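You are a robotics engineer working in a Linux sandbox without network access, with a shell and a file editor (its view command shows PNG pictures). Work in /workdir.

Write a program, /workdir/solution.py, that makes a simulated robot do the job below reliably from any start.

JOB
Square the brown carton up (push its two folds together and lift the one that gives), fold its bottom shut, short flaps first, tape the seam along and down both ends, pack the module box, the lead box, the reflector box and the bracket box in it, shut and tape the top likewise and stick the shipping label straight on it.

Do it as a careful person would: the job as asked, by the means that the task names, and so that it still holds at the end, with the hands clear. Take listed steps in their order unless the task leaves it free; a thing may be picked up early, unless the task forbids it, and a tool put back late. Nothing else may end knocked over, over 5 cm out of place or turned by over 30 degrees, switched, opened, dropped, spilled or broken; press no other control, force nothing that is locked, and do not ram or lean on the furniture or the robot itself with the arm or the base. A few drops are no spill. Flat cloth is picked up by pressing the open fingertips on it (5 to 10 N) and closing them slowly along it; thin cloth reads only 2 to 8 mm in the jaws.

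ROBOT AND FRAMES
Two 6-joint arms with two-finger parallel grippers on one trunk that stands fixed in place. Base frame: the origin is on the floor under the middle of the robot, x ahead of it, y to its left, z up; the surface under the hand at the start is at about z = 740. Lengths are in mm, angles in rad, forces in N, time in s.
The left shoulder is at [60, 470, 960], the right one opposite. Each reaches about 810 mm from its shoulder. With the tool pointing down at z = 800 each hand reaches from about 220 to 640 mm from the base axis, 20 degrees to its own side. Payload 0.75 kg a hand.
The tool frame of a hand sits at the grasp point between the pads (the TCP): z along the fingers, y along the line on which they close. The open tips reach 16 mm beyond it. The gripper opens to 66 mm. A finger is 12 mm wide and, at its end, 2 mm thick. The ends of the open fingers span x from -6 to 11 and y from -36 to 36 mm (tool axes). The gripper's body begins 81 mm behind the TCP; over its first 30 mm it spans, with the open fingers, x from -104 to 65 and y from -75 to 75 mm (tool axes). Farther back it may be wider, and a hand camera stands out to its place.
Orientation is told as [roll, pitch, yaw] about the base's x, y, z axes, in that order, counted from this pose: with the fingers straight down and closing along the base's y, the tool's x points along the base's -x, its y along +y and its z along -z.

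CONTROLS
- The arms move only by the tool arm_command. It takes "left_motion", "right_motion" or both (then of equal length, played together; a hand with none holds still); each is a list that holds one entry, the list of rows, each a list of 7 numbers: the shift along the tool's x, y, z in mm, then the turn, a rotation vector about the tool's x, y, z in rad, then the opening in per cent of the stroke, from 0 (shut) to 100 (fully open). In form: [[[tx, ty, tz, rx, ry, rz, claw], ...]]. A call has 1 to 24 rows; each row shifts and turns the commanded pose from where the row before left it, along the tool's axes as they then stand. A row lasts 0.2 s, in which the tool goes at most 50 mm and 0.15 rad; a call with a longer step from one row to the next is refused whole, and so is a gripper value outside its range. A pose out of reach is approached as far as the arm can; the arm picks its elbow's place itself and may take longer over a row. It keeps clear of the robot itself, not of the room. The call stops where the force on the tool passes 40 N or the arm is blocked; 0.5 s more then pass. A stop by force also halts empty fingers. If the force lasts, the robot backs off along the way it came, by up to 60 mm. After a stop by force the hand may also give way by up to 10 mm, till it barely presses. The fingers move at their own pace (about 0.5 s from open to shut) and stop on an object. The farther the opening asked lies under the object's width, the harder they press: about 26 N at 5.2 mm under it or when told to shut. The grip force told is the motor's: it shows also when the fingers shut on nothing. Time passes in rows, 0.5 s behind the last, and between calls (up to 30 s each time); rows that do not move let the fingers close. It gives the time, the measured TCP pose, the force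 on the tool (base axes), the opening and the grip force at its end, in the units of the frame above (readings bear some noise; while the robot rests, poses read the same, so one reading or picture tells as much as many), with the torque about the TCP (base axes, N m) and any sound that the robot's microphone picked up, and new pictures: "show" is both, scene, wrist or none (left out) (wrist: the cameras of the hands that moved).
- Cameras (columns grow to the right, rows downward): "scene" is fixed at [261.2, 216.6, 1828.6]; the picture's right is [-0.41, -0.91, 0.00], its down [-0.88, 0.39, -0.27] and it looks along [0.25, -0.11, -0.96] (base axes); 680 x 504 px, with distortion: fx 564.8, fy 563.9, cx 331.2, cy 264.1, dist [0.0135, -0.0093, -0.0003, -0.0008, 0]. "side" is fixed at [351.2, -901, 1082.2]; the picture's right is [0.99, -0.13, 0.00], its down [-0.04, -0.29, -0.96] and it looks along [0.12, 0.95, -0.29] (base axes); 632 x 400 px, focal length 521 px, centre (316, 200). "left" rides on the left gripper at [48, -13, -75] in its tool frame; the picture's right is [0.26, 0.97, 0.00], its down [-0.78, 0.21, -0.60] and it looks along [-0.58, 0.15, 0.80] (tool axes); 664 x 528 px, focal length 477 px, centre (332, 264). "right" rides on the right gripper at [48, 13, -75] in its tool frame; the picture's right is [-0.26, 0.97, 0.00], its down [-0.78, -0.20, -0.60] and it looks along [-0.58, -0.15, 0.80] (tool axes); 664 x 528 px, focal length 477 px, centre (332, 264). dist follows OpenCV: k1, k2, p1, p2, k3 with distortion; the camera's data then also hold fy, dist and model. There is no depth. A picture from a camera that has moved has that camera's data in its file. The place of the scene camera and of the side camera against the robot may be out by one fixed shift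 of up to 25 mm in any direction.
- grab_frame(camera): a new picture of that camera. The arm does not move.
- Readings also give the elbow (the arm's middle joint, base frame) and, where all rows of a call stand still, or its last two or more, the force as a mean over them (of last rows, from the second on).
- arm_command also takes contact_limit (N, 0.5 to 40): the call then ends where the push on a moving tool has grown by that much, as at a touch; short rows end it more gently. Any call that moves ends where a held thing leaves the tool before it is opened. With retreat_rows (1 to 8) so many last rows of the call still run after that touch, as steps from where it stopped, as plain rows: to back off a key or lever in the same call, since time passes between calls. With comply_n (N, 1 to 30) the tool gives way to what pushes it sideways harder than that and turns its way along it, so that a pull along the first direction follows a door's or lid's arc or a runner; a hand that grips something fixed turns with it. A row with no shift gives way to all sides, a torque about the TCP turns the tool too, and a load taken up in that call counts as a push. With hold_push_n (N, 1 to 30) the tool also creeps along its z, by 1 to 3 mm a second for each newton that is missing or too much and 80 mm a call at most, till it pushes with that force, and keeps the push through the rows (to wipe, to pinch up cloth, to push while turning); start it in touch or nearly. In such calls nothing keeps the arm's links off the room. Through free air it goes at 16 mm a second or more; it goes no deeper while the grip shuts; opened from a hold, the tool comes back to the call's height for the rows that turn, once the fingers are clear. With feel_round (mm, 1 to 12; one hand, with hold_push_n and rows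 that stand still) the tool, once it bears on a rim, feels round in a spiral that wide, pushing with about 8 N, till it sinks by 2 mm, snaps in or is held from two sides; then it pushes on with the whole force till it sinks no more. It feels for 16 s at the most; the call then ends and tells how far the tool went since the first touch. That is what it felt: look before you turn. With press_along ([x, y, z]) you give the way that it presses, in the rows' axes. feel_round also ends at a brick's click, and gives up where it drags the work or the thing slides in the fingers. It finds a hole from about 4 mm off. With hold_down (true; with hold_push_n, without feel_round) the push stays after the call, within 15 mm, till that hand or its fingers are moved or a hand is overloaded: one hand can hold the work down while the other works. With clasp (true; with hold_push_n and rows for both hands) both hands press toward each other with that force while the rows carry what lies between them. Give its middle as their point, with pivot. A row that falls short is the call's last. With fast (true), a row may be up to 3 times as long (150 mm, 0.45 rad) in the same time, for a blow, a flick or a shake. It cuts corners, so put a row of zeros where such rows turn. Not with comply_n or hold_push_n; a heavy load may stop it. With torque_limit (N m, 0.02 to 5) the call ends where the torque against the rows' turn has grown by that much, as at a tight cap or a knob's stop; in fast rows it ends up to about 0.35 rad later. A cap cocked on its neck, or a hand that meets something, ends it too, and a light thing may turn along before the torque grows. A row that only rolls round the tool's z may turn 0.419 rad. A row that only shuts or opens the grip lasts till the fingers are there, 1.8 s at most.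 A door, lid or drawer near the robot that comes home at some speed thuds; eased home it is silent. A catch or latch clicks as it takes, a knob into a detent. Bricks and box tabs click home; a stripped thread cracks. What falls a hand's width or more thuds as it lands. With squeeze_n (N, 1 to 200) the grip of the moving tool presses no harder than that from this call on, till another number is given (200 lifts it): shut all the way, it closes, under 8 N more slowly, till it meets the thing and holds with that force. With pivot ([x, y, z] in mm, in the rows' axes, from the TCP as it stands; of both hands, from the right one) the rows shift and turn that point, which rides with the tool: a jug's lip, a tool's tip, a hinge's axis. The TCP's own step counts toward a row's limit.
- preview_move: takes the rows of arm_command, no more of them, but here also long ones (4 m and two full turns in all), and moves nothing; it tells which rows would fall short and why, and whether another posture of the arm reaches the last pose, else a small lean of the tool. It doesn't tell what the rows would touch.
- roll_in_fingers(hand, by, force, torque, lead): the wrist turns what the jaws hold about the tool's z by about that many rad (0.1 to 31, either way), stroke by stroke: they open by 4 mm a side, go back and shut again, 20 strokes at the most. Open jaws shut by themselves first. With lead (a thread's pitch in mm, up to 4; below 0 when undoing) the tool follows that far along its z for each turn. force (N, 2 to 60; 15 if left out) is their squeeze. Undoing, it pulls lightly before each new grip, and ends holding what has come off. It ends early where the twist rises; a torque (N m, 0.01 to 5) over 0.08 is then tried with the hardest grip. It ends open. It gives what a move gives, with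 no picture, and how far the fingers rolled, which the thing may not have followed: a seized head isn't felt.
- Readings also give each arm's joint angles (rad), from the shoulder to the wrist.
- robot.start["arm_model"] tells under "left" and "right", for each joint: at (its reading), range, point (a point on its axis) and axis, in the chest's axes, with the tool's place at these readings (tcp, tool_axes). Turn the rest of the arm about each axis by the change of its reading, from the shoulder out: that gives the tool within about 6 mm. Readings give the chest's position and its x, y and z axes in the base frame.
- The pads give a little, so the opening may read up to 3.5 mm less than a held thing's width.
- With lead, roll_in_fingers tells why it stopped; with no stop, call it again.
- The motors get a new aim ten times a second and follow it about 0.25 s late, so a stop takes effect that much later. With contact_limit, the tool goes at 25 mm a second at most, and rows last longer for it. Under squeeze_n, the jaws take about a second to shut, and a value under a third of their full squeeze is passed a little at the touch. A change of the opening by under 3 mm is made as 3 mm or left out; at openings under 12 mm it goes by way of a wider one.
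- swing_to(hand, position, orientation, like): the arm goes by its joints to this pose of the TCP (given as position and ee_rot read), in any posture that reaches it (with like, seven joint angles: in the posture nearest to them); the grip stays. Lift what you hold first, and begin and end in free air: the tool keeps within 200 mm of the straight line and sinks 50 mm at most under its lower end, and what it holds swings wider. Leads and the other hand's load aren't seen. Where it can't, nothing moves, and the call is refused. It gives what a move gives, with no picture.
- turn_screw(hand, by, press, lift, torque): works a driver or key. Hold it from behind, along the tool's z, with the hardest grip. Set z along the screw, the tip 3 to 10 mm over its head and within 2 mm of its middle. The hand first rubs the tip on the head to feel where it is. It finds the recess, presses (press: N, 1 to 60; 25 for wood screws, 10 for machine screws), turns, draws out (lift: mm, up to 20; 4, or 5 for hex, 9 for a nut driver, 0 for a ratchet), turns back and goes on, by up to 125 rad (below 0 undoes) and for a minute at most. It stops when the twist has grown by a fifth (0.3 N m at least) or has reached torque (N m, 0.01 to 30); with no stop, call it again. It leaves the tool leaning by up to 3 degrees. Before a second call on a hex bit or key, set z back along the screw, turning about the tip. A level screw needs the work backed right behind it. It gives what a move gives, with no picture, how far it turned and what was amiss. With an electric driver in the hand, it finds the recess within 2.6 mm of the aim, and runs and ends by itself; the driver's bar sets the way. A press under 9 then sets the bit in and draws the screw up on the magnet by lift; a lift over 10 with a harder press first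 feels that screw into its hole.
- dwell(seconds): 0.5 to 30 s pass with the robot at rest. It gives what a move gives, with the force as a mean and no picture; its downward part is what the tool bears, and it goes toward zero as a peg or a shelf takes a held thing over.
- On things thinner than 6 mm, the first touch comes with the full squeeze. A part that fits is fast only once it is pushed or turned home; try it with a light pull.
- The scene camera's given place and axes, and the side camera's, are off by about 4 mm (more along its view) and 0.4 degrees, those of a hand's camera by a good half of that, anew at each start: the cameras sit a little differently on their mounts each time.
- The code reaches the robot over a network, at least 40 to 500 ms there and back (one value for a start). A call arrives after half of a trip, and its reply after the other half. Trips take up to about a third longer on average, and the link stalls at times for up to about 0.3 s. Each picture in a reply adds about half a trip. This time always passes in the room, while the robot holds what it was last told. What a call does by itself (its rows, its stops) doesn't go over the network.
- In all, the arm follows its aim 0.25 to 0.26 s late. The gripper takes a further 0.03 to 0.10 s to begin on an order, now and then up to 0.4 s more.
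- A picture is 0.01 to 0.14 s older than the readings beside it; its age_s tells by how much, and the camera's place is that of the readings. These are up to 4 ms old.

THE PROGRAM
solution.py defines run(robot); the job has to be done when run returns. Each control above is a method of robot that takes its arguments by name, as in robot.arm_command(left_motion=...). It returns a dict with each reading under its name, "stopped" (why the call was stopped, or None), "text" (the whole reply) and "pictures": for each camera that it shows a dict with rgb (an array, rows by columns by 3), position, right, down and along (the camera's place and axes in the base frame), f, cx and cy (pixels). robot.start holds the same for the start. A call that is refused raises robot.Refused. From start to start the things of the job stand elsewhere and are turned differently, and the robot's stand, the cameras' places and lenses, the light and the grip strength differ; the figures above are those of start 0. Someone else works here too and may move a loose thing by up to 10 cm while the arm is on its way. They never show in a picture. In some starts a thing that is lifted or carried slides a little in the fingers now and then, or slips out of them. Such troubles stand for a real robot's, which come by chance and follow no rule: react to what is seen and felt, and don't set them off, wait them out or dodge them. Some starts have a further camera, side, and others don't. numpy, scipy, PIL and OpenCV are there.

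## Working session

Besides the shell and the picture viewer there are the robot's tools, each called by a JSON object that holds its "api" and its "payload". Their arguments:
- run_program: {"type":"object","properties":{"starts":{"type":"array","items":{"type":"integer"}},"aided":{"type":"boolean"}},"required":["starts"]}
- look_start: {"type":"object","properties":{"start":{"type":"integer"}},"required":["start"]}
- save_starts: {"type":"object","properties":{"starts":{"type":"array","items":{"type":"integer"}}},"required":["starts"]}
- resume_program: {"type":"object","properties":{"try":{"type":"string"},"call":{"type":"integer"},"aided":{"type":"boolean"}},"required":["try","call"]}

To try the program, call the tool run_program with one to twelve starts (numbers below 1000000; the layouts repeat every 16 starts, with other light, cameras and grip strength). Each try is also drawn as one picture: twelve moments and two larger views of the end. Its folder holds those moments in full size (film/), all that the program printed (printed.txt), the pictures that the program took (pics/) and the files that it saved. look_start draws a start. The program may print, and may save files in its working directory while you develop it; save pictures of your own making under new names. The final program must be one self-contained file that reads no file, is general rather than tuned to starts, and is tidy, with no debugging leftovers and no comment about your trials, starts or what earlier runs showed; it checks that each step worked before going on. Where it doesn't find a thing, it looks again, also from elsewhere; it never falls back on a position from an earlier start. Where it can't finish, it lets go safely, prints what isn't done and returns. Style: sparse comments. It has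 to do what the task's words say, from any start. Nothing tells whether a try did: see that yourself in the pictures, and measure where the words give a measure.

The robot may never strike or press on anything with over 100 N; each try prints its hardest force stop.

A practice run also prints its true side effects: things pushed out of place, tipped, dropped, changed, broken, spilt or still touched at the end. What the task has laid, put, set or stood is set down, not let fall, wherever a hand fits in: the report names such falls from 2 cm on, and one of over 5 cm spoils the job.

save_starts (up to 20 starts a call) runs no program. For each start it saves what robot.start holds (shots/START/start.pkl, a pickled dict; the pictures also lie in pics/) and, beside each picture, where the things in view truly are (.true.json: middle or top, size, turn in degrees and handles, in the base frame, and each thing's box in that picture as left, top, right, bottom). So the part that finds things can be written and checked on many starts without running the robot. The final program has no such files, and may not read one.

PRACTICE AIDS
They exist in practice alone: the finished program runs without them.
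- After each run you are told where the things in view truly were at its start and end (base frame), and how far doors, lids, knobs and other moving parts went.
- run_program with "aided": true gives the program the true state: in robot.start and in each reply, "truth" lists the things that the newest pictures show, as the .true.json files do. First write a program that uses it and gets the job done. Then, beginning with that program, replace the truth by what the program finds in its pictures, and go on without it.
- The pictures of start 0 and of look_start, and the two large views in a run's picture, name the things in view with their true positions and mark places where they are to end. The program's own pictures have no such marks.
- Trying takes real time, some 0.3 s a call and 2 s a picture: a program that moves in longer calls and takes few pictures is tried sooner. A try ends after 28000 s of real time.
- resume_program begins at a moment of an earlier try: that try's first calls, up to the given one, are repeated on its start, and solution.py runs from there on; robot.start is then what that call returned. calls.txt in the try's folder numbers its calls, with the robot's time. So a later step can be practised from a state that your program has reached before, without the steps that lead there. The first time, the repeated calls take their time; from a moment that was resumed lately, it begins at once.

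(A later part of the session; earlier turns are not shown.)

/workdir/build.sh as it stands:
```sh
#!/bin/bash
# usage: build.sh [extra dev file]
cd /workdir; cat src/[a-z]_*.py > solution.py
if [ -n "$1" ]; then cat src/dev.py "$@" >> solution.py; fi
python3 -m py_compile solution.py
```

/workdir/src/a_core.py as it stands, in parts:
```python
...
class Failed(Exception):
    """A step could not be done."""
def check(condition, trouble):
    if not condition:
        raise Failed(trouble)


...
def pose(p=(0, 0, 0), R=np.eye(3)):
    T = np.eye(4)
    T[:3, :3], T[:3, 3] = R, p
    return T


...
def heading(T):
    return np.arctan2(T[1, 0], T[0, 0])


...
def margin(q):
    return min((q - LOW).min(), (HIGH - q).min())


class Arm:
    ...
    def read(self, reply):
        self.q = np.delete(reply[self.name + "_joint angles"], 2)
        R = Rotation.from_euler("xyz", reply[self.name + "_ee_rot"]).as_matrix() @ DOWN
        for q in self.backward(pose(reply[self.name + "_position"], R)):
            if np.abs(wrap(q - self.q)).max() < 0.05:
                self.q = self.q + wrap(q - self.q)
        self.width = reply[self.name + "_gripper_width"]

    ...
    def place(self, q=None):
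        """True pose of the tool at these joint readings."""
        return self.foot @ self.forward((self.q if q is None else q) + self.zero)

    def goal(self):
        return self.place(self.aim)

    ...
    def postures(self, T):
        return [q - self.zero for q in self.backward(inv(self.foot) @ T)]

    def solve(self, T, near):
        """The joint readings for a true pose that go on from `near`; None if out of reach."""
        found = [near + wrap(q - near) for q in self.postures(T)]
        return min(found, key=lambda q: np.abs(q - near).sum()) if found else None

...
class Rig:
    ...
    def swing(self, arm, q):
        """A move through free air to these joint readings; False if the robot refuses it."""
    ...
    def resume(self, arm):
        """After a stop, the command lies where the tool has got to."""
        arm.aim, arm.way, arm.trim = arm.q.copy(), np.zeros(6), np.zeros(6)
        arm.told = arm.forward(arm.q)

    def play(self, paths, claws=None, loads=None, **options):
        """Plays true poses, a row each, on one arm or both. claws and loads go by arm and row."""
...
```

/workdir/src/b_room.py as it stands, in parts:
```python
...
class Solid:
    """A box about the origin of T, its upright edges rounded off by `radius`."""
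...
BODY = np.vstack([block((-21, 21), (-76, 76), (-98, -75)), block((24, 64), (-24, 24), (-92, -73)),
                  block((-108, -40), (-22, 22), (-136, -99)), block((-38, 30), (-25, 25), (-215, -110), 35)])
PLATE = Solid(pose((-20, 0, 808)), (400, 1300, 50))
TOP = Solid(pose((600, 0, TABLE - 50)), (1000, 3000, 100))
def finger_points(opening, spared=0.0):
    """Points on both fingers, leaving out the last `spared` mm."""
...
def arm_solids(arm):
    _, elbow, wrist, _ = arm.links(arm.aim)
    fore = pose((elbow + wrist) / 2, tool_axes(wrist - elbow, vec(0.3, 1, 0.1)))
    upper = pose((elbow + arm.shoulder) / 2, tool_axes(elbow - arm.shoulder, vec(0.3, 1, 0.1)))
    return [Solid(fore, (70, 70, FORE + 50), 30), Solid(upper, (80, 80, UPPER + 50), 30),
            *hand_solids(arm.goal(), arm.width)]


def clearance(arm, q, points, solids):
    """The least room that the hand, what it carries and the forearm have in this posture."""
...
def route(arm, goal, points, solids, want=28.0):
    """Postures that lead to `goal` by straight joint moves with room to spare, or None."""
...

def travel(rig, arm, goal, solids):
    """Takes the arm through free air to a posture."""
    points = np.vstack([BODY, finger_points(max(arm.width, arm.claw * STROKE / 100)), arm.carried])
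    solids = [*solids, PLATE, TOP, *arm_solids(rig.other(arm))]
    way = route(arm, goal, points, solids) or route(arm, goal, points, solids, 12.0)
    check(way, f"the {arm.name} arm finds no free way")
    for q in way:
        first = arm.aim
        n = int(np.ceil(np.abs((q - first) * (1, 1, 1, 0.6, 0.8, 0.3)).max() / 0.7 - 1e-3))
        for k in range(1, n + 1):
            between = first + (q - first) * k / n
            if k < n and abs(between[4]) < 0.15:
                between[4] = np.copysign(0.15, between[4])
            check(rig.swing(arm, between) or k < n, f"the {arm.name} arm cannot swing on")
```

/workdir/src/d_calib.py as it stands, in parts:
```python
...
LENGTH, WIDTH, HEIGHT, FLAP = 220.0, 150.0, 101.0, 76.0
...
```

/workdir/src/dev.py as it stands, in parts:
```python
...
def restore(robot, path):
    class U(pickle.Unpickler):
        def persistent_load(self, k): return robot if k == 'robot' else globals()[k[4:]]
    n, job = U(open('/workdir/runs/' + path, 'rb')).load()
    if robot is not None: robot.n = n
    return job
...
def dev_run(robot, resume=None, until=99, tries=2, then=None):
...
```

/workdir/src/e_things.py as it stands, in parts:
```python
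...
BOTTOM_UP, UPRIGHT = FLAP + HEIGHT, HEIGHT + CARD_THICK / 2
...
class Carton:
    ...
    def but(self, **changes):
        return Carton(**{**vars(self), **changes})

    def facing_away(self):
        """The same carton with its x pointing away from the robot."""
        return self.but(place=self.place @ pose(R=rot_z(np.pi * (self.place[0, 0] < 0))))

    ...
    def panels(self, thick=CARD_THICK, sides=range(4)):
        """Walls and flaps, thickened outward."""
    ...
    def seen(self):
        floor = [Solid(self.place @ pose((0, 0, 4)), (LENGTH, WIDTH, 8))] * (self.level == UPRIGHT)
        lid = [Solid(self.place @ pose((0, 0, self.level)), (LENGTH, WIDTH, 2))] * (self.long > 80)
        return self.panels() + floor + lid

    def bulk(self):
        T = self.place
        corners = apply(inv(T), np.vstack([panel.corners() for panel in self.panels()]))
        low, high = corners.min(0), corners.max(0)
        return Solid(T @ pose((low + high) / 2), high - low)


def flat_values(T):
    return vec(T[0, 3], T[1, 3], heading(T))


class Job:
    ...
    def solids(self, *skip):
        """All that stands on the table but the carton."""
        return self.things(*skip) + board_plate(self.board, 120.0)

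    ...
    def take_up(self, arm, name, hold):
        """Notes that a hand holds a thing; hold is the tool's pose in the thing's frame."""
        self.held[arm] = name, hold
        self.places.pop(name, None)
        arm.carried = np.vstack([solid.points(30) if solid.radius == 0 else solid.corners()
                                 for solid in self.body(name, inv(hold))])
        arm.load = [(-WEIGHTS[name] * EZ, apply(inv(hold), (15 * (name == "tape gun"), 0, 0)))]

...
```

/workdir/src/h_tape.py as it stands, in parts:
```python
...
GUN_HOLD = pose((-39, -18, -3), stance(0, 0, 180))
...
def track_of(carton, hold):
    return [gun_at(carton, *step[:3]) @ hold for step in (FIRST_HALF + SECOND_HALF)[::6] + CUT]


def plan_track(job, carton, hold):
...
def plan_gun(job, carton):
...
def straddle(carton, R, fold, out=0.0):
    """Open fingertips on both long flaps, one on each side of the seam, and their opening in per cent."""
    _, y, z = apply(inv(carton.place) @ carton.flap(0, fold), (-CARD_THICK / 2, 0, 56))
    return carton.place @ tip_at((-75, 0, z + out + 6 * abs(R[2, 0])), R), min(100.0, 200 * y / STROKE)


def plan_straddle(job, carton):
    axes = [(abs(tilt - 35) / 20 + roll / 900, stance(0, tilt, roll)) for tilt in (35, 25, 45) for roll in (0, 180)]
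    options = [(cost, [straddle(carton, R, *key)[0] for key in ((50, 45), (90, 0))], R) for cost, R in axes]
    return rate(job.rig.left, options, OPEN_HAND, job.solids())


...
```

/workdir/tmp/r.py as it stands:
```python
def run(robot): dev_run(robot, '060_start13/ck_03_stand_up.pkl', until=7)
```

```bash
cd /workdir && grep -n "\] \* (" src/*.py; head -30 runs/061_start13/printed.txt | cut -c1-200; cat src/c_vision.py
```

```text
src/a_core.py:303:            for T in list(path) + [path[-1]] * (n - len(path)):
src/b_room.py:199:            return [outs[i]] * (i > 0) + [ins[j]] * (j > 0) + [goal]
src/c_vision.py:133:                normals.append([unit((u[j] - u[i])[::-1] * (1, -1))] * n)
src/e_things.py:85:        floor = [Solid(self.place @ pose((0, 0, 4)), (LENGTH, WIDTH, 8))] * (self.level == UPRIGHT)
src/e_things.py:86:        lid = [Solid(self.place @ pose((0, 0, self.level)), (LENGTH, WIDTH, 2))] * (self.long > 80)
src/h_tape.py:192:               wanted=["tape gun"] * (rig.right not in job.held))
src/i_pack.py:161:    job.survey(free=("long",), wanted=[name] * (not holding))
src/k_run.py:9:        arm.load = arm.load[:1] * (arm in job.held)
  survey [153] [427.   3.] az -90 177 th 53 short 0 long 0 | true [([362.0, 48.0, 866.0], -91.0, 90)]
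  glance [161] | true [424.   3. 866.] az 89 axis [   0    0 -100] th 54 
  survey [169] [402.   3.] az 71 177 th 84 short 0 long 0 | true [([330.0, 35.0, 866.0], -109.0, 90)]
  glance [177] | true [400.   2. 866.] az 71 axis [   0    0 -100] th 84 
  survey [185] [401.   3.] az 68 177 th 92 short 0 long 0 | true [([327.0, 29.0, 866.0], -112.0, 90)]
== ck_04_make_square: call 185 t 280 cpu 6
  survey [186] [401.   3.] az 68 177 th 92 short 0 long 0 | true [([327.0, 29.0, 866.0], -112.0, 90)]
  glance [195] | true [400.   2. 866.] az 68 axis [   0    0 -100] th 92 
== ck_05_fold_short_flaps: call 206 t 493 cpu 9
  survey [213] [400.   2.] az 67 177 th 92 short 88 long 0 | true [([328.0, 31.0, 866.0], -112.0, 90)]
  glance [221] | true [399.   2. 866.] az 68 axis [   0    0 -100] th 90 lb=87 rb=84
  survey [233] [400. -14.] az -37 177 th 92 short 88 long 0 | true [([350.0, -76.0, 866.0], -36.0, 90)]
  glance [240] | true [398. -16. 866.] az -36 axis [   0    0 -100] th 87 lb=87 rb=83
== ck_06_fold_long_flaps: call 253 t 693 cpu 20
Traceback (most recent call last):
  File "solution.py", line 2379, in run
    def run(robot): dev_run(robot, '060_start13/ck_03_stand_up.pkl', until=7)
                    ~~~~~~~^^^^^^^^^^^^^^^^^^^^^^^^^^^^^^^^^^^^^^^^^^^^^^^^^^
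  File "solution.py", line 2371, in dev_run
    attempt(job, *step, tries=tries)
    ~~~~~~~^^^^^^^^^^^^^^^^^^^^^^^^^
  File "solution.py", line 2238, in attempt
    return step(job, *arguments)
  File "solution.py", line 2019, in tape_seam
    job.survey(job.carton, job.carton.but(long=50.0), job.carton.but(long=90.0), free=("long",),
    ~~~~~~~~~~^^^^^^^^^^^^^^^^^^^^^^^^^^^^^^^^^^^^^^^^^^^^^^^^^^^^^^^^^^^^^^^^^^^^^^^^^^^^^^^^^^


# ---------------------------------------------------------------- pictures

class View:
    """A picture with its camera."""

    def __init__(self, picture, white=None, arm=None):
        self.rgb = np.asarray(picture["rgb"], np.float32) * (np.float32(1) if white is None else np.float32(white))
        self.T = camera_pose(picture)
        self.focal = vec(picture["f"], picture.get("fy", picture["f"]))
        self.centre = vec(picture["cx"], picture["cy"])
        self.dist = picture.get("dist")
        self.arm, self.opening, self.q = arm, arm and arm.width, None

    def project(self, points, T=None):
        Q = apply(inv(self.T if T is None else T), points)
        u = Q[..., :2] / np.maximum(Q[..., 2:], 1.0)
        if self.dist is not None:
            k1, k2, p1, p2, k3 = self.dist
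            x, y = u[..., :1], u[..., 1:]
            r = np.minimum(x * x + y * y, 1.5)
            u = u * (1 + r * (k1 + r * (k2 + r * k3))) + np.concatenate(
                [2 * p1 * x * y + p2 * (r + 2 * x * x), p1 * (r + 2 * y * y) + 2 * p2 * x * y], -1)
        return u * self.focal + self.centre

    def rays(self, pixels):
        u = (np.asarray(pixels, float) - self.centre) / self.focal
        if self.dist is not None:
            u = cv2.undistortPoints(u.reshape(-1, 1, 2), np.eye(3), np.asarray(self.dist, float)).reshape(u.shape)
        return np.concatenate([u, np.ones_like(u[..., :1])], -1) @ self.T[:3, :3].T

    def on_plane(self, pixels, z):
        d = self.rays(pixels)
        return self.T[:3, 3] + d * (z - self.T[2, 3]) / d[..., 2:]

    def sample(self, image, pixels, outside=0):
        g = np.clip(pixels, -9, 9000).astype(np.float32)
        return cv2.remap(image, g[..., 0], g[..., 1], cv2.INTER_LINEAR, borderValue=outside)

    def flatten(self, frame, xs, ys, image=None):
        """The picture as it falls on the frame's xy plane; rows go with xs, columns with ys."""
        X, Y = np.meshgrid(xs, ys, indexing="ij")
        return self.sample(self.rgb if image is None else image,
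                           self.project(apply(frame, np.stack([X, Y, 0 * X], -1))))

    def warmth(self):
        return (self.rgb[..., 0] - self.rgb[..., 2]) / (self.rgb.sum(2) + 40)

    def brightness(self):
        return np.log(self.rgb.sum(2) + 30)

    def colours(self):
        """Hue (-30 to 330 degrees), saturation and value."""
        h, s, v = cv2.split(cv2.cvtColor(cv2.GaussianBlur(self.rgb, (0, 0), 0.6) / 255, cv2.COLOR_RGB2HSV))
        return (h + 30) % 360 - 30, s, v

    def tinted(self, low, high, saturation):
        h, s, v = self.colours()
        return (h > low) & (h < high) & (s > saturation) & (v > 0.12)

    def pale(self):
        _, s, v = self.colours()
        return (s < 0.16) & (v > 0.68)

    def cover(self, bodies):
        """Where convex bodies, given by their corners, lie in the picture."""
        mask = np.zeros(self.rgb.shape[:2], np.uint8)
        for corners in bodies:
            depth = apply(inv(self.T), corners)[:, 2] - 15
            i, j = np.nonzero((depth[:, None] > 0) & (depth < 0))
            cuts = corners[i] + (corners[j] - corners[i]) * (depth[i] / (depth[i] - depth[j]))[:, None]
            if depth.max() > 0:
                pixels = self.project(np.vstack([corners[depth > 0], cuts]))
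                cv2.fillConvexPoly(mask, cv2.convexHull(np.int32(np.round(pixels * 16))), 1, shift=4)
        return mask > 0

    def shade(self, solids):
        return self.cover(solid.corners() for solid in solids)

    def fingers(self):
        """Where a hand's own fingers fill its picture."""
        if not self.arm:
            return np.zeros(self.rgb.shape[:2], bool)
        points = apply(self.T @ inv(self.arm.mount), finger_points(self.opening))
        near = grown(self.cover([points[0::2], points[1::2]]), 6)
        dark = (self.rgb.sum(2) < 190) & (np.abs(self.warmth()) < 0.06) & grown(near, 70)
        return near | grown(cv2.morphologyEx(np.uint8(dark), cv2.MORPH_OPEN, np.ones((15, 15))), 4)


def grown(mask, by):
    return cv2.dilate(mask.astype(np.uint8), np.ones((2 * by + 1, 2 * by + 1))) > 0


def blobs(mask, least):
    """The mask with its larger patches filled out to their hulls, and the patches' middles."""
    filled, middles = np.zeros(mask.shape, np.uint8), []
    closed = cv2.morphologyEx(mask.astype(np.uint8), cv2.MORPH_CLOSE, np.ones((5, 5)))
    for contour in cv2.findContours(closed, cv2.RETR_EXTERNAL, cv2.CHAIN_APPROX_SIMPLE)[0]:
        hull = cv2.convexHull(contour)
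        m = cv2.moments(hull)
        if m["m00"] > least:
            cv2.fillConvexPoly(filled, hull, 1)
            middles.append(vec(m["m10"], m["m01"]) / m["m00"])
    return filled > 0, middles


def agreement(view, solids, mask, hidden):
    """How well the solids cover the mask about them, and how much of them is in sight."""
    model = view.shade(solids)
    seen = model & ~hidden
    either = seen | (mask & ~hidden & grown(model, 4 + int(np.sqrt(model.sum()) / 8)))
    whole = np.vstack([view.project(solid.corners()) for solid in solids])
    framed = np.clip(whole, 0, mask.shape[::-1])
    inside = np.divide(*(cv2.contourArea(cv2.convexHull(np.float32(u))) + 1 for u in (framed, whole)))
    return (seen & mask).sum() / (either.sum() + 1), inside * seen.sum() / (model.sum() + 1)


def contour_of(view, solids, hidden):
    """The solids' outer contour as weights on their corners, with its normals."""
    corners = [view.project(solid.corners()) for solid in solids]
    total, first = sum(len(u) for u in corners), 0
    weights, normals = [np.zeros((0, total))], [np.zeros((0, 2))]
    for u in corners:
        hull = cv2.convexHull(np.float32(u), returnPoints=False).ravel()
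        for i, j in zip(hull, np.roll(hull, -1)):
            n = int(min(np.linalg.norm(u[j] - u[i]) / 3 + 0.6, 60))
            if n:
                w = np.zeros((n, total))
                w[:, first + j] = (np.arange(n) + 0.5) / n
                w[:, first + i] = 1 - w[:, first + j]
                weights.append(w)
                normals.append([unit((u[j] - u[i])[::-1] * (1, -1))] * n)
        first += len(u)
    weights, normals = np.vstack(weights), np.vstack(normals)
    outside = weights @ np.vstack(corners) + 2.5 * normals
    covered = map_coordinates(np.uint8(view.shade(solids) | hidden), outside.T[::-1], order=0, cval=1)
    return weights[covered == 0], normals[covered == 0]


def fit_outline(view, mask, hidden, shape, guess, spread):
    """The values for which the solids of shape(values) have the mask's outline."""
    gap = np.subtract(*(cv2.distanceTransform(np.uint8(m), cv2.DIST_L2, 5) for m in (~mask, mask)))
    gap = np.clip(gap - 0.5 * np.sign(gap), -500, 500)
    x, spread = vec(*guess), vec(*spread)

    def pixels(values):
        return view.project(np.vstack([solid.corners() for solid in shape(values)]))

    for scale in (24, 16, 12, 8, 6, 4, 3, 2, 1.5, 1.2, 1.2):
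        weights, normals = contour_of(view, shape(x), hidden)
        u = pixels(x)
        off = map_coordinates(gap, (weights @ u).T[::-1], order=1, mode="nearest")
        J = np.column_stack([(weights @ (pixels(x + 0.01 * step) - u) * normals).sum(1) * 100
                             for step in np.diag(spread)])
        w = 0.5 / (1 + (off / scale) ** 2) / max(1, scale / 3)
        x = x - spread * np.linalg.solve(J.T * w @ J + np.eye(len(x)), J.T @ (w * off) + (x - guess) / spread)
    return x


def best_fit(view, mask, hidden, shape, guesses, spread, fits=2):
    """Fits from the likeliest guesses. Gives the agreement, the share in sight and the values."""
    ranked = sorted(guesses, key=lambda x: -np.prod(agreement(view, shape(x), mask, hidden)))
    fitted = [fit_outline(view, mask, hidden, shape, guess, spread) for guess in ranked[:fits]]
    found = [(*agreement(view, shape(x), mask, hidden), x) for x in fitted]
    return max(found, key=lambda f: f[0] * f[1] ** 0.25, default=(0.0, 0.0, None))


def outline(segments, spacing):
    """Points, directions and kinds along (from, to, kind) segments."""
    P, D, K = [], [], []
    for a, b, kind in segments:
        a, b = vec(*a), vec(*b)
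        n = max(2, int(np.linalg.norm(b - a) / spacing) + 1)
        P.append(np.linspace(a, b, n))
        D += [unit(b - a)] * n
        K += [kind] * n
    return np.vstack(P), np.array(D), np.array(K)


def search(view, T, P, D, reach, score, hidden):
    """Seeks the best score across each point's line. Gives which were found, where, and the normals."""
    u = view.project(P, T)
    t = view.project(P + D, T) - u
    t /= np.linalg.norm(t, axis=1, keepdims=True) + 1e-9
    n = np.column_stack([t[:, 1], -t[:, 0]])
    s = np.arange(-reach - 8, reach + 9)
    grid = u[:, None] + n[:, None] * s[None, :, None]

    def profile(image, outside=0):
        return np.mean([view.sample(image, grid + k * t[:, None], outside) for k in (-3, -1.5, 0, 1.5, 3)], 0)

    value = score(profile)
    value[cv2.dilate((profile(hidden, 1) > 0).astype(np.uint8), np.ones((1, 5))) > 0] = 0
    value[:, :8] = value[:, -8:] = 0
    i = value.argmax(1).clip(1, len(s) - 2)
    a, b, c = (value[np.arange(len(P)), i + k] for k in (-1, 0, 1))
    offset = s[i] + 0.5 * (a - c) / (a - 2 * b + c - 1e-9)
    return (b > 1) & (a > 0) & (c > 0), u + n * offset[:, None], n
```

```bash
cd /workdir && python - <<'E'
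s=open('src/e_things.py').read()
s=s.replace("""(LENGTH, WIDTH, 8))] * (self.level == UPRIGHT)""","""(LENGTH, WIDTH, 8))] * int(self.level == UPRIGHT)""").replace("""(LENGTH, WIDTH, 2))] * (self.long > 80)""","""(LENGTH, WIDTH, 2))] * int(self.long > 80)""")
open('src/e_things.py','w').write(s)
E
cat > rs.sh <<'E'
#!/bin/bash
# rs.sh RUN STEP UNTIL : build a dev program that resumes after checkpoint STEP of run RUN
cd /workdir; d=$(ls -d runs/$1_start* | head -1); f=$(ls $d/ck_$2_*.pkl | head -1)
echo "def run(robot): dev_run(robot, '${f#runs/}', until=$3${4:+, $4})" > tmp/r.py
./build.sh $5 tmp/r.py; echo ${d#runs/} $(grep "== ck_$2_" $d/printed.txt)
E
chmod +x rs.sh; ./rs.sh 061 06 9
```

```text
061_start13 == ck_06_fold_long_flaps: call 253 t 693 cpu 20
```

{"api": "resume_program", "payload": {"try": "061_start13", "call": 253, "aided": true}}

```text
start 13: the program crashed; ended at 742 s after 30 calls; force stops 0; side effects: wp gun is still touched; picture: runs/062_start13/film.png
truly, at the start (base frame, mm): brown carton middle [425.0, 55.0, 742.0], turned -90.0 degrees; module box middle [305.0, 272.0, 758.0], turned -105.0 degrees; brown carton inside top [380.0, 55.0, 818.0], turned -90.0 degrees; lead box middle [445.0, 244.0, 755.0], turned 174.0 degrees; reflector box middle [401.0, 463.0, 751.0], turned 10.0 degrees; bracket box middle [419.0, -461.0, 756.0], turned 79.0 degrees; shipping label middle [555.0, 270.0, 815.0], turned -90.0 degrees; brown carton back bottom flap middle [336.0, -95.0, 751.0], turned to 0.0 degrees (shut 90.0, open 0.0); brown carton front bottom flap middle [336.0, 55.0, 742.0], turned to 0.0 degrees (shut 90.0, open 0.0); brown carton right bottom flap middle [340.0, -130.0, 744.0], turned to -0.0 degrees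 (shut 90.0, open 0.0); brown carton left bottom flap middle [340.0, 90.0, 748.0], turned to 0.0 degrees (shut 90.0, open 0.0); label feeder middle [581.0, 270.0, 777.0], turned -90.0 degrees; brown carton back wall middle [425.0, -95.0, 751.0], turned to 178.0 degrees (shut 90.0, open 0.0); brown carton right wall middle [425.0, -130.0, 744.0], turned to 2.0 degrees (shut 90.0, open 0.0); brown carton left wall middle [425.0, 90.0, 748.0], turned to 2.0 degrees (shut 90.0, open 0.0); brown carton back top flap middle [514.0, -95.0, 751.0], turned to 0.0 degrees (shut 90.0, open 0.0)
truly, at the end (base frame, mm): brown carton middle [351.0, -73.0, 866.0], turned -37.0 degrees; module box middle [305.0, 272.0, 758.0], turned -105.0 degrees; brown carton inside top [397.0, -11.0, 911.0], turned -37.0 degrees; lead box middle [442.0, 315.0, 755.0], turned 178.0 degrees; reflector box middle [401.0, 463.0, 751.0], turned 10.0 degrees; bracket box middle [419.0, -461.0, 756.0], turned 79.0 degrees; shipping label middle [555.0, 270.0, 815.0], turned -90.0 degrees; red tape gun middle [605.0, -454.0, 949.0], turned -159.0 degrees; brown carton right wall middle [489.0, -80.0, 866.0], turned to 87.4 degrees (shut 90.0, open 0.0); brown carton right bottom flap middle [459.0, -56.0, 914.0], turned to 88.9 degrees (shut 90.0, open 0.0); brown carton right top flap middle [489.0, -80.0, 782.0], turned to -0.0 degrees (shut 90.0, open 0.0); leaflet middle [814.0, -50.0, 873.0], turned -90.0 degrees
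truly, parts that move: brown carton back bottom flap turns from 90 (shut) to 0 (open) degrees: 0 at the start, -0.6 to 90.4 on the way, 53.3 at the end; brown carton front bottom flap turns from 90 (shut) to 0 (open) degrees: 0 at the start, -0.1 to 90.4 on the way, 53.3 at the end; brown carton right bottom flap turns from 90 (shut) to 0 (open) degrees: -0 at the start, -0 to 138.3 on the way, 88.9 at the end; brown carton left bottom flap turns from 90 (shut) to 0 (open) degrees: 0 at the start, 0 to 142.8 on the way, 88.9 at the end; brown carton back wall turns from 90 (shut) to 0 (open) degrees: 178 at the start, 66.3 to 178 on the way, 92.6 at the end; brown carton right wall turns from 90 (shut) to 0 (open) degrees: 2 at the start, 2 to 113.7 on the way, 87.4 at the end; brown carton left wall turns from 90 (shut) to 0 (open) degrees: 2 at the start, 2 to 113.7 on the way, 87.4 at the end; brown carton back top flap turns from 90 (shut) to 0 (open) degrees: 0 at the start, -0.5 to 3.4 on the way, 0.6 at the end
3.] az -38 177 th 92 short 88 long 55 | true [([352.0, -74.0, 866.0], -38.0, 90)]
  glance [264] | true [400. -14. 866.] az -38 axis [   0    0 -100] th 88 bb=53 fb=53 lb=88 rb=88
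  glance [273] | true [400. -14. 866.] az -38 axis [   0    0 -100] th 88 bb=53 fb=53 lb=88 rb=88
   #276 swing_to REFUSED it found no way there; nothing moved
   #276 swing_to REFUSED it found no way there; nothing moved
tape seam: the right arm cannot swing on
Traceback (most recent call last):
  File "solution.py", line 2379, in run
    def run(robot): dev_run(robot, '061_start13/ck_06_fold_long_flaps.pkl', until=9)
                    ~~~~~~~^^^^^^^^^^^^^^^^^^^^^^^^^^^^^^^^^^^^^^^^^^^^^^^^^^^^^^^^^
  File "solution.py", line 2371, in dev_run
    attempt(job, *step, tries=tries)
    ~~~~~~~^^^^^^^^^^^^^^^^^^^^^^^^^
  File "solution.py", line 2238, in attempt
    return step(job, *arguments)
  File "solution.py", line 2019, in tape_seam
    job.survey(job.carton, job.carton.but(long=50.0), job.carton.but(long=90.0), free=("long",),
    ~~~~~~~~~~^^^^^^^^^^^^^^^^^^^^^^^^^^^^^^^^^^^^^^^^^^^^^^^^^^^^^^^^^^^^^^^^^^^^^^^^^^^^^^^^^^
  File "solution.py", line 2356, in survey
    _survey(job, *a, **k)
    ~~~~~~~^^^^^^^^^^^^^^
  File "solution.py", line 1263, in survey
    seen = self.sight_carton(view, expected, free)
  File "solution.py", line 1209, in sight_carton
    fit, share, x = best_fit(view, mask, hidden, lambda v: moved(v).seen(),
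                    ~~~~~~~~^^^^^^^^^^^^^^^^^^^^^^^^^^^^^^^^^^^^^^^^^^^^^^^
  File "solution.py", line 757, in best_fit
    fitted = [fit_outline(view, mask, hidden, shape, guess, spread) for guess in ranked[:fits]]
              ~~~~~~~~~~~^^^^^^^^^^^^^^^^^^^^^^^^^^^^^^^^^^^^^^^^^^
  File "solution.py", line 747, in fit_outline
    J = np.column_stack([(weights @ (pixels(x + 0.01 * step) - u) * normals).sum(1) * 100
                                     ~~~~~~~~~~~~~~~~~~~~~~~~^~~
ValueError: operands could not be broadcast together with shapes (72,2) (64,2)
```

View /workdir/runs/062_start13/film.png

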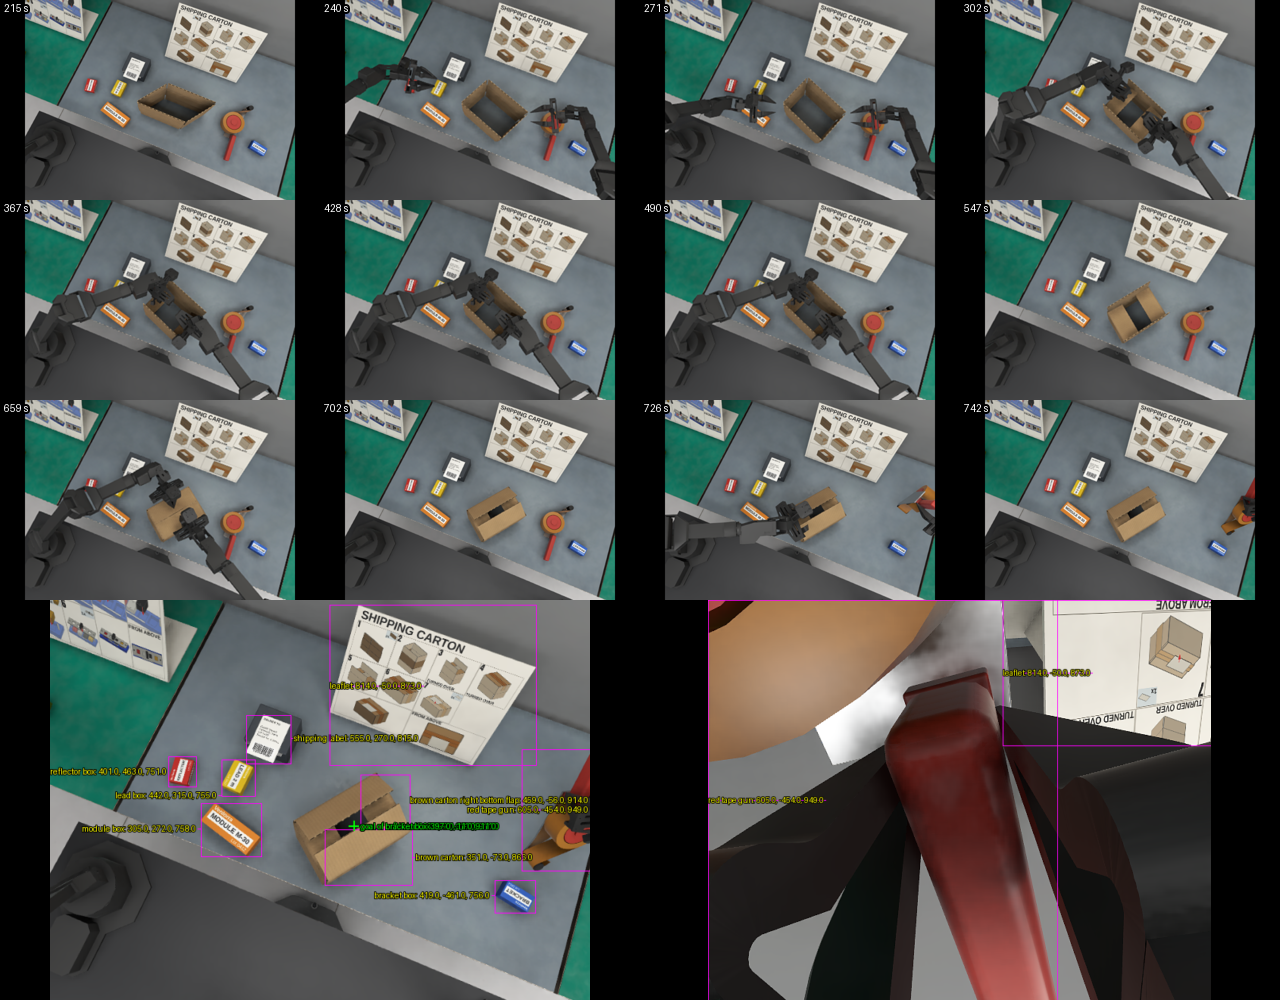

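```bash
cd /workdir && sed -n 252,300p runs/062_start13/calls.txt | cut -c1-260; cat tmp/lib.py
```

```text
252 689.9 s dwell
253 693.4 s arm_command
254 694.8 s swing_to
255 696.2 s swing_to
256 697.5 s swing_to
257 699.1 s swing_to
258 700.5 s swing_to
259 702.0 s swing_to
260 702.1 s grab_frame
261 704.3 s arm_command
262 705.9 s swing_to
263 707.4 s swing_to
264 707.5 s grab_frame
265 709.9 s arm_command
266 711.3 s arm_command
267 715.3 s arm_command
268 719.2 s arm_command
269 720.8 s arm_command
270 722.4 s swing_to
271 724.0 s swing_to
272 725.5 s swing_to
273 725.6 s grab_frame
274 730.4 s arm_command
275 731.6 s swing_to
276 733.6 s swing_to
277 737.0 s arm_command
278 738.6 s swing_to
279 740.2 s swing_to
280 741.8 s swing_to
281 741.9 s grab_frame
import glob
for _f in sorted(glob.glob('/workdir/src/[a-z]_*.py')) + ['/workdir/src/dev.py']: exec(compile(open(_f).read(), _f, 'exec'))
def bgr(a): return np.clip(a, 0, 255).astype(np.uint8)[..., ::-1].copy()
def show(ims, cols, sc=1):
    ims=[cv2.resize(i,None,fx=sc,fy=sc,interpolation=cv2.INTER_AREA) for i in ims]
    H=max(i.shape[0] for i in ims); W=max(i.shape[1] for i in ims)
    ims=[cv2.copyMakeBorder(i,0,H-i.shape[0],0,W-i.shape[1],0) for i in ims]
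    while len(ims)%cols: ims.append(np.zeros_like(ims[0]))
    cv2.imwrite('/workdir/tmp/m.png',np.vstack([np.hstack(ims[i:i+cols]) for i in range(0,len(ims),cols)]))
def load_view(job, path, opening=None):
    """A stored picture as Rig.look would give it."""
    from PIL import Image
    path = path if path.startswith('/') else '/workdir/runs/' + path
    pic = json.load(open(path[:-4] + '.json')); pic['rgb'] = np.asarray(Image.open(path).convert('RGB'))
    name = path[:-4].split('_')[-1]; arm = dict(left=job.rig.left, right=job.rig.right).get(name)
    old = Rig.call; Rig.call = lambda *a, **k: dict(pictures={name: pic})
    try: v = job.rig.look(arm)
    finally: Rig.call = old
    if opening is not None: v.opening = opening
    return v
def overlay(view, solids, mask=None, hidden=None, colour=(0, 255, 0)):
    im = bgr(view.rgb)
    if hidden is not None: im[hidden] = im[hidden] // 2 + (60, 0, 0)
    if mask is not None: cv2.drawContours(im, cv2.findContours(np.uint8(mask), cv2.RETR_LIST, cv2.CHAIN_APPROX_NONE)[0], -1, (0, 0, 255), 1)
    cv2.drawContours(im, cv2.findContours(np.uint8(view.shade(solids)), cv2.RETR_LIST, cv2.CHAIN_APPROX_NONE)[0], -1, colour, 1)
    return im
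```

```bash
cd /workdir && python - <<'E'
s=open('src/e_things.py').read()
s=s.replace("""        lid = [Solid(self.place @ pose((0, 0, self.level)), (LENGTH, WIDTH, 2))] * int(self.long > 80)
        return self.panels() + floor + lid""","""        return self.panels() + floor""")
open('src/e_things.py','w').write(s)
E
cat tmp/dry.py; cat > tmp/t1.py <<'E'
exec(open('/workdir/tmp/lib.py').read())
job = restore(None, '061_start13/ck_06_fold_long_flaps.pkl'); rig = job.rig
job.carton = job.carton.facing_away(); c = job.carton
print(c.place[:3,3], np.degrees(heading(c.place)), flat_values(job.places['tape gun'])*(1,1,57.3), flat_values(job.board))
cost, way, q = plan_gun(job, c); R = rig.right
print(cost, np.degrees(q))
for T in way: q = R.solve(T, q)
print('raised', np.degrees(q), way[-1][:3,3])
R.aim = R.q = q; R.width = 22; R.claw = 0
job.take_up(R, 'tape gun', GUN_HOLD)
cost, g = plan_track(job, c, GUN_HOLD); print(cost, np.degrees(g), R.place(g)[:3,3], [np.degrees(x) for x in R.postures(R.place(g))])
_, Rs, ql = plan_straddle(job, c); L = rig.left; L.aim = L.q = L.solve(straddle(c, Rs, 90)[0], ql); L.width = 44
job.carton = c.but(long=90.)
points = np.vstack([BODY, finger_points(22), R.carried])
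S = job.solids() + [job.carton.bulk(), PLATE, TOP] + arm_solids(L)
print([round(clearance(R, q + t * (g - q), points, S)) for t in np.linspace(0, 1, 21)])
for x in route(R, g, points, S): print(np.degrees(x), R.place(x)[:3,3])
E
python tmp/t1.py
```

```text
# kinematic dry run with perfect perception: python3 tmp/dry.py layouts...
import sys
exec(open('/workdir/tmp/lib.py').read())
TR = pickle.load(open('/workdir/tmp/layouts.pkl', 'rb'))
class Fake:
    class Refused(Exception): pass
    def __init__(s, n): s.start = pickle.load(open(f'/workdir/shots/{n}/start.pkl', 'rb')); s.t = 0; s.calls = 0
    def reply(s, **k):
        r = dict(time=s.t, stopped=None, text='heard: snap', pictures={}, truth=[])
        for a in RIG.arms:
            T = a.forward(a.aim); r[a.name + '_position'] = T[:3, 3]; r[a.name + '_ee_rot'] = Rotation.from_matrix(T[:3, :3] @ DOWN).as_euler('xyz'); r[a.name + '_joint angles'] = np.insert(a.aim, 2, 0)
            w = 0
            for name, P in list(JOB.places.items()):
                if name == 'tape gun' and np.linalg.norm(apply(P, (-39, -18, 0)) - T[:3, 3]) < 15: w = 22
                if name in BOXES and Solid(P, JOB.sizes[name]).distance(T[:3, 3]) < 8 and s.open[a.name]: w = np.abs(T[:3, 1] @ P[:3, :3]) @ JOB.sizes[name]
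            if a in JOB.held: w = a.width
            r[a.name + '_gripper_width'] = max(a.claw * .66, w); r[a.name + '_contact_force'] = r[a.name + '_ft_torque'] = [0, 0, 0]
            s.open[a.name] = r[a.name + '_gripper_width'] > 10
        s.calls += 1
        return r
    open = dict(left=True, right=True)
    arm_command = swing_to = dwell = grab_frame = reply
def fake_survey(job, *expected, free=(), wanted=()):
    job.park()
    c = job.carton
    if c.lying and c.angle > 30: c.angle = 45.0
    if 'drawn' in vars(job): job.places[job.drawn[0]] = job.drawn[1]; del job.drawn
Job.survey = fake_survey; Job.glance = lambda job: None
Job.sight = lambda *a: True
Job.sight_carton = lambda job, view, expected, *a, **k: expected[0]
Rig.look = lambda *a: None
tape_on = lambda *a: np.ones(3)
Job.look_in_hand = lambda *a: None
_draw = draw_near
def draw_near(job, name):
    B = job.places[name]; job.drawn = (name, shifted(B, -75 * unit((B[:3, 3] - job.rig.left.shoulder) * (1, 1, 0)))); print('   (draw near)', name); _draw(job, name)
def dry(n, verbose=False):
    global RIG, JOB
    robot = Fake(n % 16); RIG = Rig(robot); JOB = job = Job(RIG); L = TR[n]
    job.edge, job.board, job.carton = L['edge'], planar(*L['board']), Carton(planar(*L['carton']), angle=2.0, lying=True)
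    job.places = {k: v.copy() for k, v in L['places'].items()}; job.feeder = job.places['label']
    for a in RIG.arms: RIG.swing(a, parked(a))
    out = []
    for k, step in list(enumerate(FLAT_STEPS))[2:]:
        t = time.process_time(); c = robot.calls
        try: step[0](job, *step[1:])
        except Failed as e:
            print(n, 'FAILED', k, step[0].__name__, step[1:], e, [f'{f.name}:{f.lineno}' for f in traceback.extract_tb(e.__traceback__)][1:], _told(job.carton)); return job
        if verbose: print(' ', k, step[0].__name__, f'{time.process_time() - t:.1f}s {robot.calls - c} calls', _told(job.carton))
    stand_back(job)
    print(n, 'ok', robot.calls, 'calls', _told(job.carton), {k[:3]: v[:2, 3].round() for k, v in job.packed.items()})
    return job
if __name__ == '__main__':
    ns = [int(a) for a in sys.argv[1:]] or range(16)
    for n in ns: dry(n, len(ns) == 1); sys.stdout.flush()
[400.1 -14.4 740. ] -36.5731263923629 [ 454.  -305.7   -0. ] [715.6 -46.7   0. ]
1.3011660748071958 [  23.3   17.7  110.    -2.7   52.9 -155.7]
raised [ -10.6   23.8   95.3   91.7   83.4 -138.2] [ 557.1 -369.3 1066. ]
0.0 [ 18.4  33.9  91.8 -53.4 -48.   70.3] [ 616.9 -171.4 1002.5] [array([  18.4,   33.9,   91.8,  126.6,   50. , -109.7]), array([ 18.4,  33.9,  91.8, -53.4, -48. ,  70.3])]
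[133, 93, 64, 42, 28, 14, 11, 10, 6, 2, -2, -4, -2, 3, 12, 24, 38, 54, 70, 73, 21]
[ -14.6   15.5   83.9   88.1   86.3 -118.1] [ 546.9 -397.5 1186. ]
[ 18.4  33.9  91.8 -53.4 -48.   70.3] [ 616.9 -171.4 1002.5]
```

```bash
cd /workdir && cat >> tmp/t1.py <<'E'
P = track_of(c, GUN_HOLD)
for q in R.postures(P[0]):
    print('--')
    for T in P: q = R.solve(T, q); print(np.degrees(q), round(margin(q), 2))
E
python tmp/t1.py | tail -42
```

```text
--
[  18.4   33.9   91.8  126.6   50.  -109.7] 0.63
[  21.3   31.5   96.3  131.1   49.6 -113.8] 0.67
[  21.3   27.4   94.9  127.2   46.  -108.2] 0.74
[  28.3   17.    98.8  129.6   37.1 -126.8] 0.79
[  38.2   11.6  104.4  144.7   31.5 -154.6] 0.36
[  43.8   10.2  106.5  155.5   29.8 -164.2] 0.19
[  49.6    9.4  107.7  167.6   28.7 -174.8] 0.0
[  59.4    9.4  107.6  188.7   28.8 -202.8] -0.48
[  71.    12.8  104.7  210.4   33.2 -235.8] -1.06
[  80.9   19.2   99.2  223.8   39.5 -260.6] -1.49
[  87.5   25.9   92.8  230.9   44.2 -276.3] -1.77
[  89.    28.    91.1  232.1   45.5 -276.9] -1.78
[  87.1   27.9   94.8  227.2   46.4 -271.4] -1.68
[  87.1   30.4   95.7  224.8   48.6 -267.9] -1.62
[  87.5   32.8   95.6  223.8   50.4 -266. ] -1.59
[  87.1   29.9   95.6  225.2   48.2 -257.6] -1.44
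[  84.1   26.    98.7  222.5   45.8 -244.1] -1.21
[  81.8   24.4  101.2  219.1   45.2 -233.2] -1.02
[  81.9   25.5  101.5  218.3   46.3 -229.9] -0.96
[  85.    27.6   98.   222.8   47.  -231.8] -0.99
--
[ 18.4  33.9  91.8 -53.4 -48.   70.3] 0.63
[ 21.3  31.5  96.3 -48.9 -47.6  66.2] 0.67
[ 21.3  27.4  94.9 -52.8 -43.9  71.8] 0.74
[ 28.3  17.   98.8 -50.4 -35.   53.2] 0.92
[ 38.2  11.6 104.4 -35.3 -29.5  25.4] 1.02
[ 43.8  10.2 106.5 -24.5 -27.8  15.8] 1.04
[ 49.6   9.4 107.7 -12.4 -26.7   5.2] 1.06
[ 59.4   9.4 107.6   8.7 -26.8 -22.8] 1.06
[ 71.   12.8 104.7  30.4 -31.2 -55.8] 1.0
[ 80.9  19.2  99.2  43.8 -37.5 -80.6] 0.89
[ 87.5  25.9  92.8  50.9 -42.1 -96.3] 0.77
[ 89.   28.   91.1  52.1 -43.4 -96.9] 0.73
[ 87.1  27.9  94.8  47.2 -44.4 -91.4] 0.73
[ 87.1  30.4  95.7  44.8 -46.6 -87.9] 0.69
[ 87.5  32.8  95.6  43.8 -48.4 -86. ] 0.65
[ 87.1  29.9  95.6  45.2 -46.1 -77.6] 0.7
[ 84.1  26.   98.7  42.5 -43.8 -64.1] 0.77
[ 81.8  24.4 101.2  39.1 -43.2 -53.2] 0.8
[ 81.9  25.5 101.5  38.3 -44.3 -49.9] 0.78
[ 85.   27.6  98.   42.8 -45.  -51.8] 0.74
```

```bash
cd /workdir && python - <<'E'
s=open('src/b_room.py').read()
s=s.replace('''def travel(rig, arm, goal, solids):''','''def glide(rig, arm, goal):
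    """Goes to a posture by rows, squarely across the wrist's dead point where that lies between."""
    stops = [arm.aim, goal]
    if arm.aim[4] * goal[4] < 0:
        middle = arm.aim + (goal - arm.aim) * arm.aim[4] / (arm.aim[4] - goal[4])
        stops[1:1] = [middle + np.copysign(0.15, q[4]) * np.eye(6)[4] for q in stops]
    rig.play({arm: [arm.place(q) for a, b in zip(stops, stops[1:])
                    for q in np.linspace(a, b, 2 + int(np.abs(b - a).max() / 0.1))[1:]]})
    if np.abs(arm.q - goal).max() > 0.4:
        rig.resume(arm)
        raise Failed(f"the {arm.name} arm has come to another posture")


def travel(rig, arm, goal, solids):''')
s=s.replace('''            check(rig.swing(arm, between) or k < n, f"the {arm.name} arm cannot swing on")''','''            if not rig.swing(arm, between):
                glide(rig, arm, between)''')
open('src/b_room.py','w').write(s)
E
./rs.sh 061 06 9
```

```text
061_start13 == ck_06_fold_long_flaps: call 253 t 693 cpu 20
```

{"api": "resume_program", "payload": {"try": "061_start13", "call": 253, "aided": true}}

```text
start 13: the program ran to its end; ended at 1175 s after 266 calls; force stops 2, the hardest at 47 N; side effects: none; picture: runs/063_start13/film.png
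truly, at the start (base frame, mm): brown carton middle [425.0, 55.0, 742.0], turned -90.0 degrees; module box middle [305.0, 272.0, 758.0], turned -105.0 degrees; brown carton inside top [380.0, 55.0, 818.0], turned -90.0 degrees; lead box middle [445.0, 244.0, 755.0], turned 174.0 degrees; reflector box middle [401.0, 463.0, 751.0], turned 10.0 degrees; bracket box middle [419.0, -461.0, 756.0], turned 79.0 degrees; shipping label middle [555.0, 270.0, 815.0], turned -90.0 degrees; brown carton back bottom flap middle [336.0, -95.0, 751.0], turned to 0.0 degrees (shut 90.0, open 0.0); brown carton front bottom flap middle [336.0, 55.0, 742.0], turned to 0.0 degrees (shut 90.0, open 0.0); brown carton right bottom flap middle [340.0, -130.0, 744.0], turned to -0.0 degrees (shut 90.0, open 0.0); brown carton left bottom flap middle [340.0, 90.0, 748.0], turned to 0.0 degrees (shut 90.0, open 0.0); label feeder middle [581.0, 270.0, 777.0], turned -90.0 degrees; brown carton back wall middle [425.0, -95.0, 751.0], turned to 178.0 degrees (shut 90.0, open 0.0); brown carton right wall middle [425.0, -130.0, 744.0], turned to 2.0 degrees (shut 90.0, open 0.0); brown carton left wall middle [425.0, 90.0, 748.0], turned to 2.0 degrees (shut 90.0, open 0.0); brown carton back top flap middle [514.0, -95.0, 751.0], turned to 0.0 degrees (shut 90.0, open 0.0)
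truly, at the end (base frame, mm): brown carton middle [394.0, -75.0, 866.0], turned -11.0 degrees; module box middle [305.0, 272.0, 758.0], turned -105.0 degrees; brown carton inside top [409.0, 0.0, 911.0], turned -11.0 degrees; lead box middle [442.0, 315.0, 755.0], turned 178.0 degrees; reflector box middle [401.0, 463.0, 751.0], turned 10.0 degrees; bracket box middle [419.0, -461.0, 756.0], turned 79.0 degrees; shipping label middle [555.0, 270.0, 815.0], turned -90.0 degrees; brown carton front bottom flap middle [402.0, -38.0, 917.0], turned to 90.1 degrees (shut 90.0, open 0.0); brown carton back bottom flap middle [421.0, 37.0, 917.0], turned to 90.0 degrees (shut 90.0, open 0.0); brown carton left bottom flap middle [339.0, 13.0, 913.0], turned to 89.8 degrees (shut 90.0, open 0.0); brown carton right bottom flap middle [484.0, -14.0, 913.0], turned to 89.8 degrees (shut 90.0, open 0.0); brown carton back wall middle [428.0, 75.0, 866.0], turned to 91.7 degrees (shut 90.0, open 0.0); brown carton left wall middle [302.0, 22.0, 866.0], turned to 88.3 degrees (shut 90.0, open 0.0); brown carton right wall middle [521.0, -22.0, 866.0], turned to 88.3 degrees (shut 90.0, open 0.0); brown carton front top flap middle [394.0, -74.0, 778.0], turned to 1.8 degrees (shut 90.0, open 0.0); brown carton back top flap middle [428.0, 74.0, 778.0], turned to 1.0 degrees (shut 90.0, open 0.0)
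truly, parts that move: brown carton back bottom flap turns from 90 (shut) to 0 (open) degrees: 0 at the start, 0 to 90.3 on the way, 90 at the end; brown carton front bottom flap turns from 90 (shut) to 0 (open) degrees: 0 at the start, 0 to 90.3 on the way, 90.1 at the end; brown carton right bottom flap turns from 90 (shut) to 0 (open) degrees: -0 at the start, -0 to 90.2 on the way, 89.8 at the end; brown carton left bottom flap turns from 90 (shut) to 0 (open) degrees: 0 at the start, 0 to 90.1 on the way, 89.8 at the end; brown carton back wall turns from 90 (shut) to 0 (open) degrees: 178 at the start, 91.5 to 178 on the way, 91.7 at the end; brown carton right wall turns from 90 (shut) to 0 (open) degrees: 2 at the start, 2 to 88.5 on the way, 88.3 at the end; brown carton left wall turns from 90 (shut) to 0 (open) degrees: 2 at the start, 2 to 88.5 on the way, 88.3 at the end; brown carton back top flap turns from 90 (shut) to 0 (open) degrees: 0 at the start, -1.2 to 13.2 on the way, 1 at the end
7 177 th 92 short 88 long 90 | true [([351.0, -75.0, 866.0], -37.0, 90)]
  glance [415] | true [400. -15. 866.] az -38 axis [   0    0 -100] th 88 bb=90 fb=90 lb=90 rb=90
  survey [423] [409.  35.] az -14 177 th 92 short 88 long 90 | true [([386.0, -39.0, 866.0], -14.0, 90)]
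  glance [429] | true [407.  36. 866.] az -14 axis [   0    0 -100] th 88 bb=90 fb=90 lb=90 rb=90
  survey [436] [403.  38.] az -11 177 th 92 short 88 long 90 | true [([384.0, -37.0, 866.0], -11.0, 90)]
  glance [447] | true [400.  38. 866.] az -11 axis [   0    0 -100] th 88 bb=90 fb=90 lb=90 rb=90
  survey [461] [409.  36.] az -11 177 th 92 short 88 long 90 | true [([396.0, -40.0, 792.0], 169.0, 90)]
turn over: the carton is not turned over
  survey [462] [409.  36.] az -11 177 th 92 short 88 long 90 | true [([396.0, -40.0, 792.0], 169.0, 90)]
  glance [471] | true [408.  36. 792.] az -11 axis [  0   0 100] th 88 bb=90 fb=90
  survey [485] [412.  36.] az -11 103 th 88 short 0 long 0 | true [([395.0, -40.0, 866.0], -11.0, 90)]
== ck_08_turn_over: call 485 t 1115 cpu 14
  survey [486] [412.  36.] az -11 103 th 88 short 0 long 0 | true [([395.0, -40.0, 866.0], -11.0, 90)]
  glance [495] | true [412.  35. 866.] az -11 axis [   0    0 -100] th 88 bb=90 fb=90 lb=90 rb=90
   #497 arm_command: stopped in row 4 (left hand): the force on the tool passed its limit at 46 N (the readings are from after the stop); the commanded pose is now the measured one | STOPPED stopped in row 4 (left hand): 
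spread flaps: stopped in row 4 (left hand): the force on the tool passed its limit at 46 N (the readings are from after the stop); the commanded pose is now the measured one
  survey [506] [412.  14.] az -11 103 th 88 short 0 long 0 | true [([395.0, -61.0, 866.0], -11.0, 90)]
  glance [513] | true [412.  14. 866.] az -11 axis [   0    0 -100] th 88 bb=90 fb=90 lb=90 rb=90
   #515 arm_command: stopped in row 4 (left hand): the force on the tool passed its limit at 47 N (the readings are from after the stop); the commanded pose is now the measured one | STOPPED stopped in row 4 (left hand): 
spread flaps: stopped in row 4 (left hand): the force on the tool passed its limit at 47 N (the readings are from after the stop); the commanded pose is now the measured one
GAVE UP stopped in row 4 (left hand): the force on the tool passed its limit at 47 N (the readings are from after the stop); the commanded pose is now the measured one ['spread_flaps:1722', 'play:333']
== ck_failed: call 517 t 1175 cpu 17
end [517]
```

```bash
cd /workdir && head -16 runs/063_start13/printed.txt | cut -c1-220; ls runs/063_start13/pics | tr '\n' ' '
```

```text
  survey [260] [401. -13.] az -38 177 th 92 short 88 long 56 | true [([352.0, -74.0, 866.0], -38.0, 90)]
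  glance [264] | true [400. -14. 866.] az -38 axis [   0    0 -100] th 88 bb=53 fb=53 lb=88 rb=88
  glance [273] | true [400. -14. 866.] az -38 axis [   0    0 -100] th 88 bb=53 fb=53 lb=88 rb=88
   #276 swing_to REFUSED it found no way there; nothing moved
   #280 arm_command: heard: rip
   #291 arm_command: heard: rip, rip, rip
   #292 arm_command: heard: rip, rip
   #293 arm_command: heard: rip
   #296 arm_command: heard: snap
  survey [314] [401. -14.] az -38 177 th 92 short 88 long 86 | true [([351.0, -75.0, 866.0], -38.0, 90)]
tape seam: the tape does not run along the seam and down both ends
  survey [332] [401. -14.] az -38 177 th 92 short 88 long 86 | true [([351.0, -75.0, 866.0], -38.0, 90)]
  glance [336] | true [399. -15. 866.] az -37 axis [   0    0 -100] th 88 bb=90 fb=90 lb=90 rb=90
  glance [347] | true [400. -15. 866.] az -37 axis [   0    0 -100] th 88 bb=90 fb=90 lb=90 rb=90
   #350 swing_to REFUSED it found no way there; nothing moved
   #353 arm_command: heard: rip
311_scene.json 311_scene.png 315_scene.json 315_scene.png 324_scene.json 324_scene.png 368_scene.json 368_scene.png 369_scene.json 369_scene.png 375_left.json 375_left.png 380_right.json 380_right.png 386_scene.json 386_scene.png 390_scene.json 390_scene.png 401_scene.json 401_scene.png 444_scene.json 444_scene.png 445_scene.json 445_scene.png 451_left.json 451_left.png 456_right.json 456_right.png 462_scene.json 462_scene.png 471_scene.json 471_scene.png 479_scene.json 479_scene.png 485_scene.json 485_scene.png 492_scene.json 492_scene.png 503_scene.json 503_scene.png 517_scene.json 517_scene.png 518_scene.json 518_scene.png 527_scene.json 527_scene.png 541_scene.json 541_scene.png 542_scene.json 542_scene.png 551_scene.json 551_scene.png 562_scene.json 562_scene.png 569_scene.json 569_scene.png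 
```

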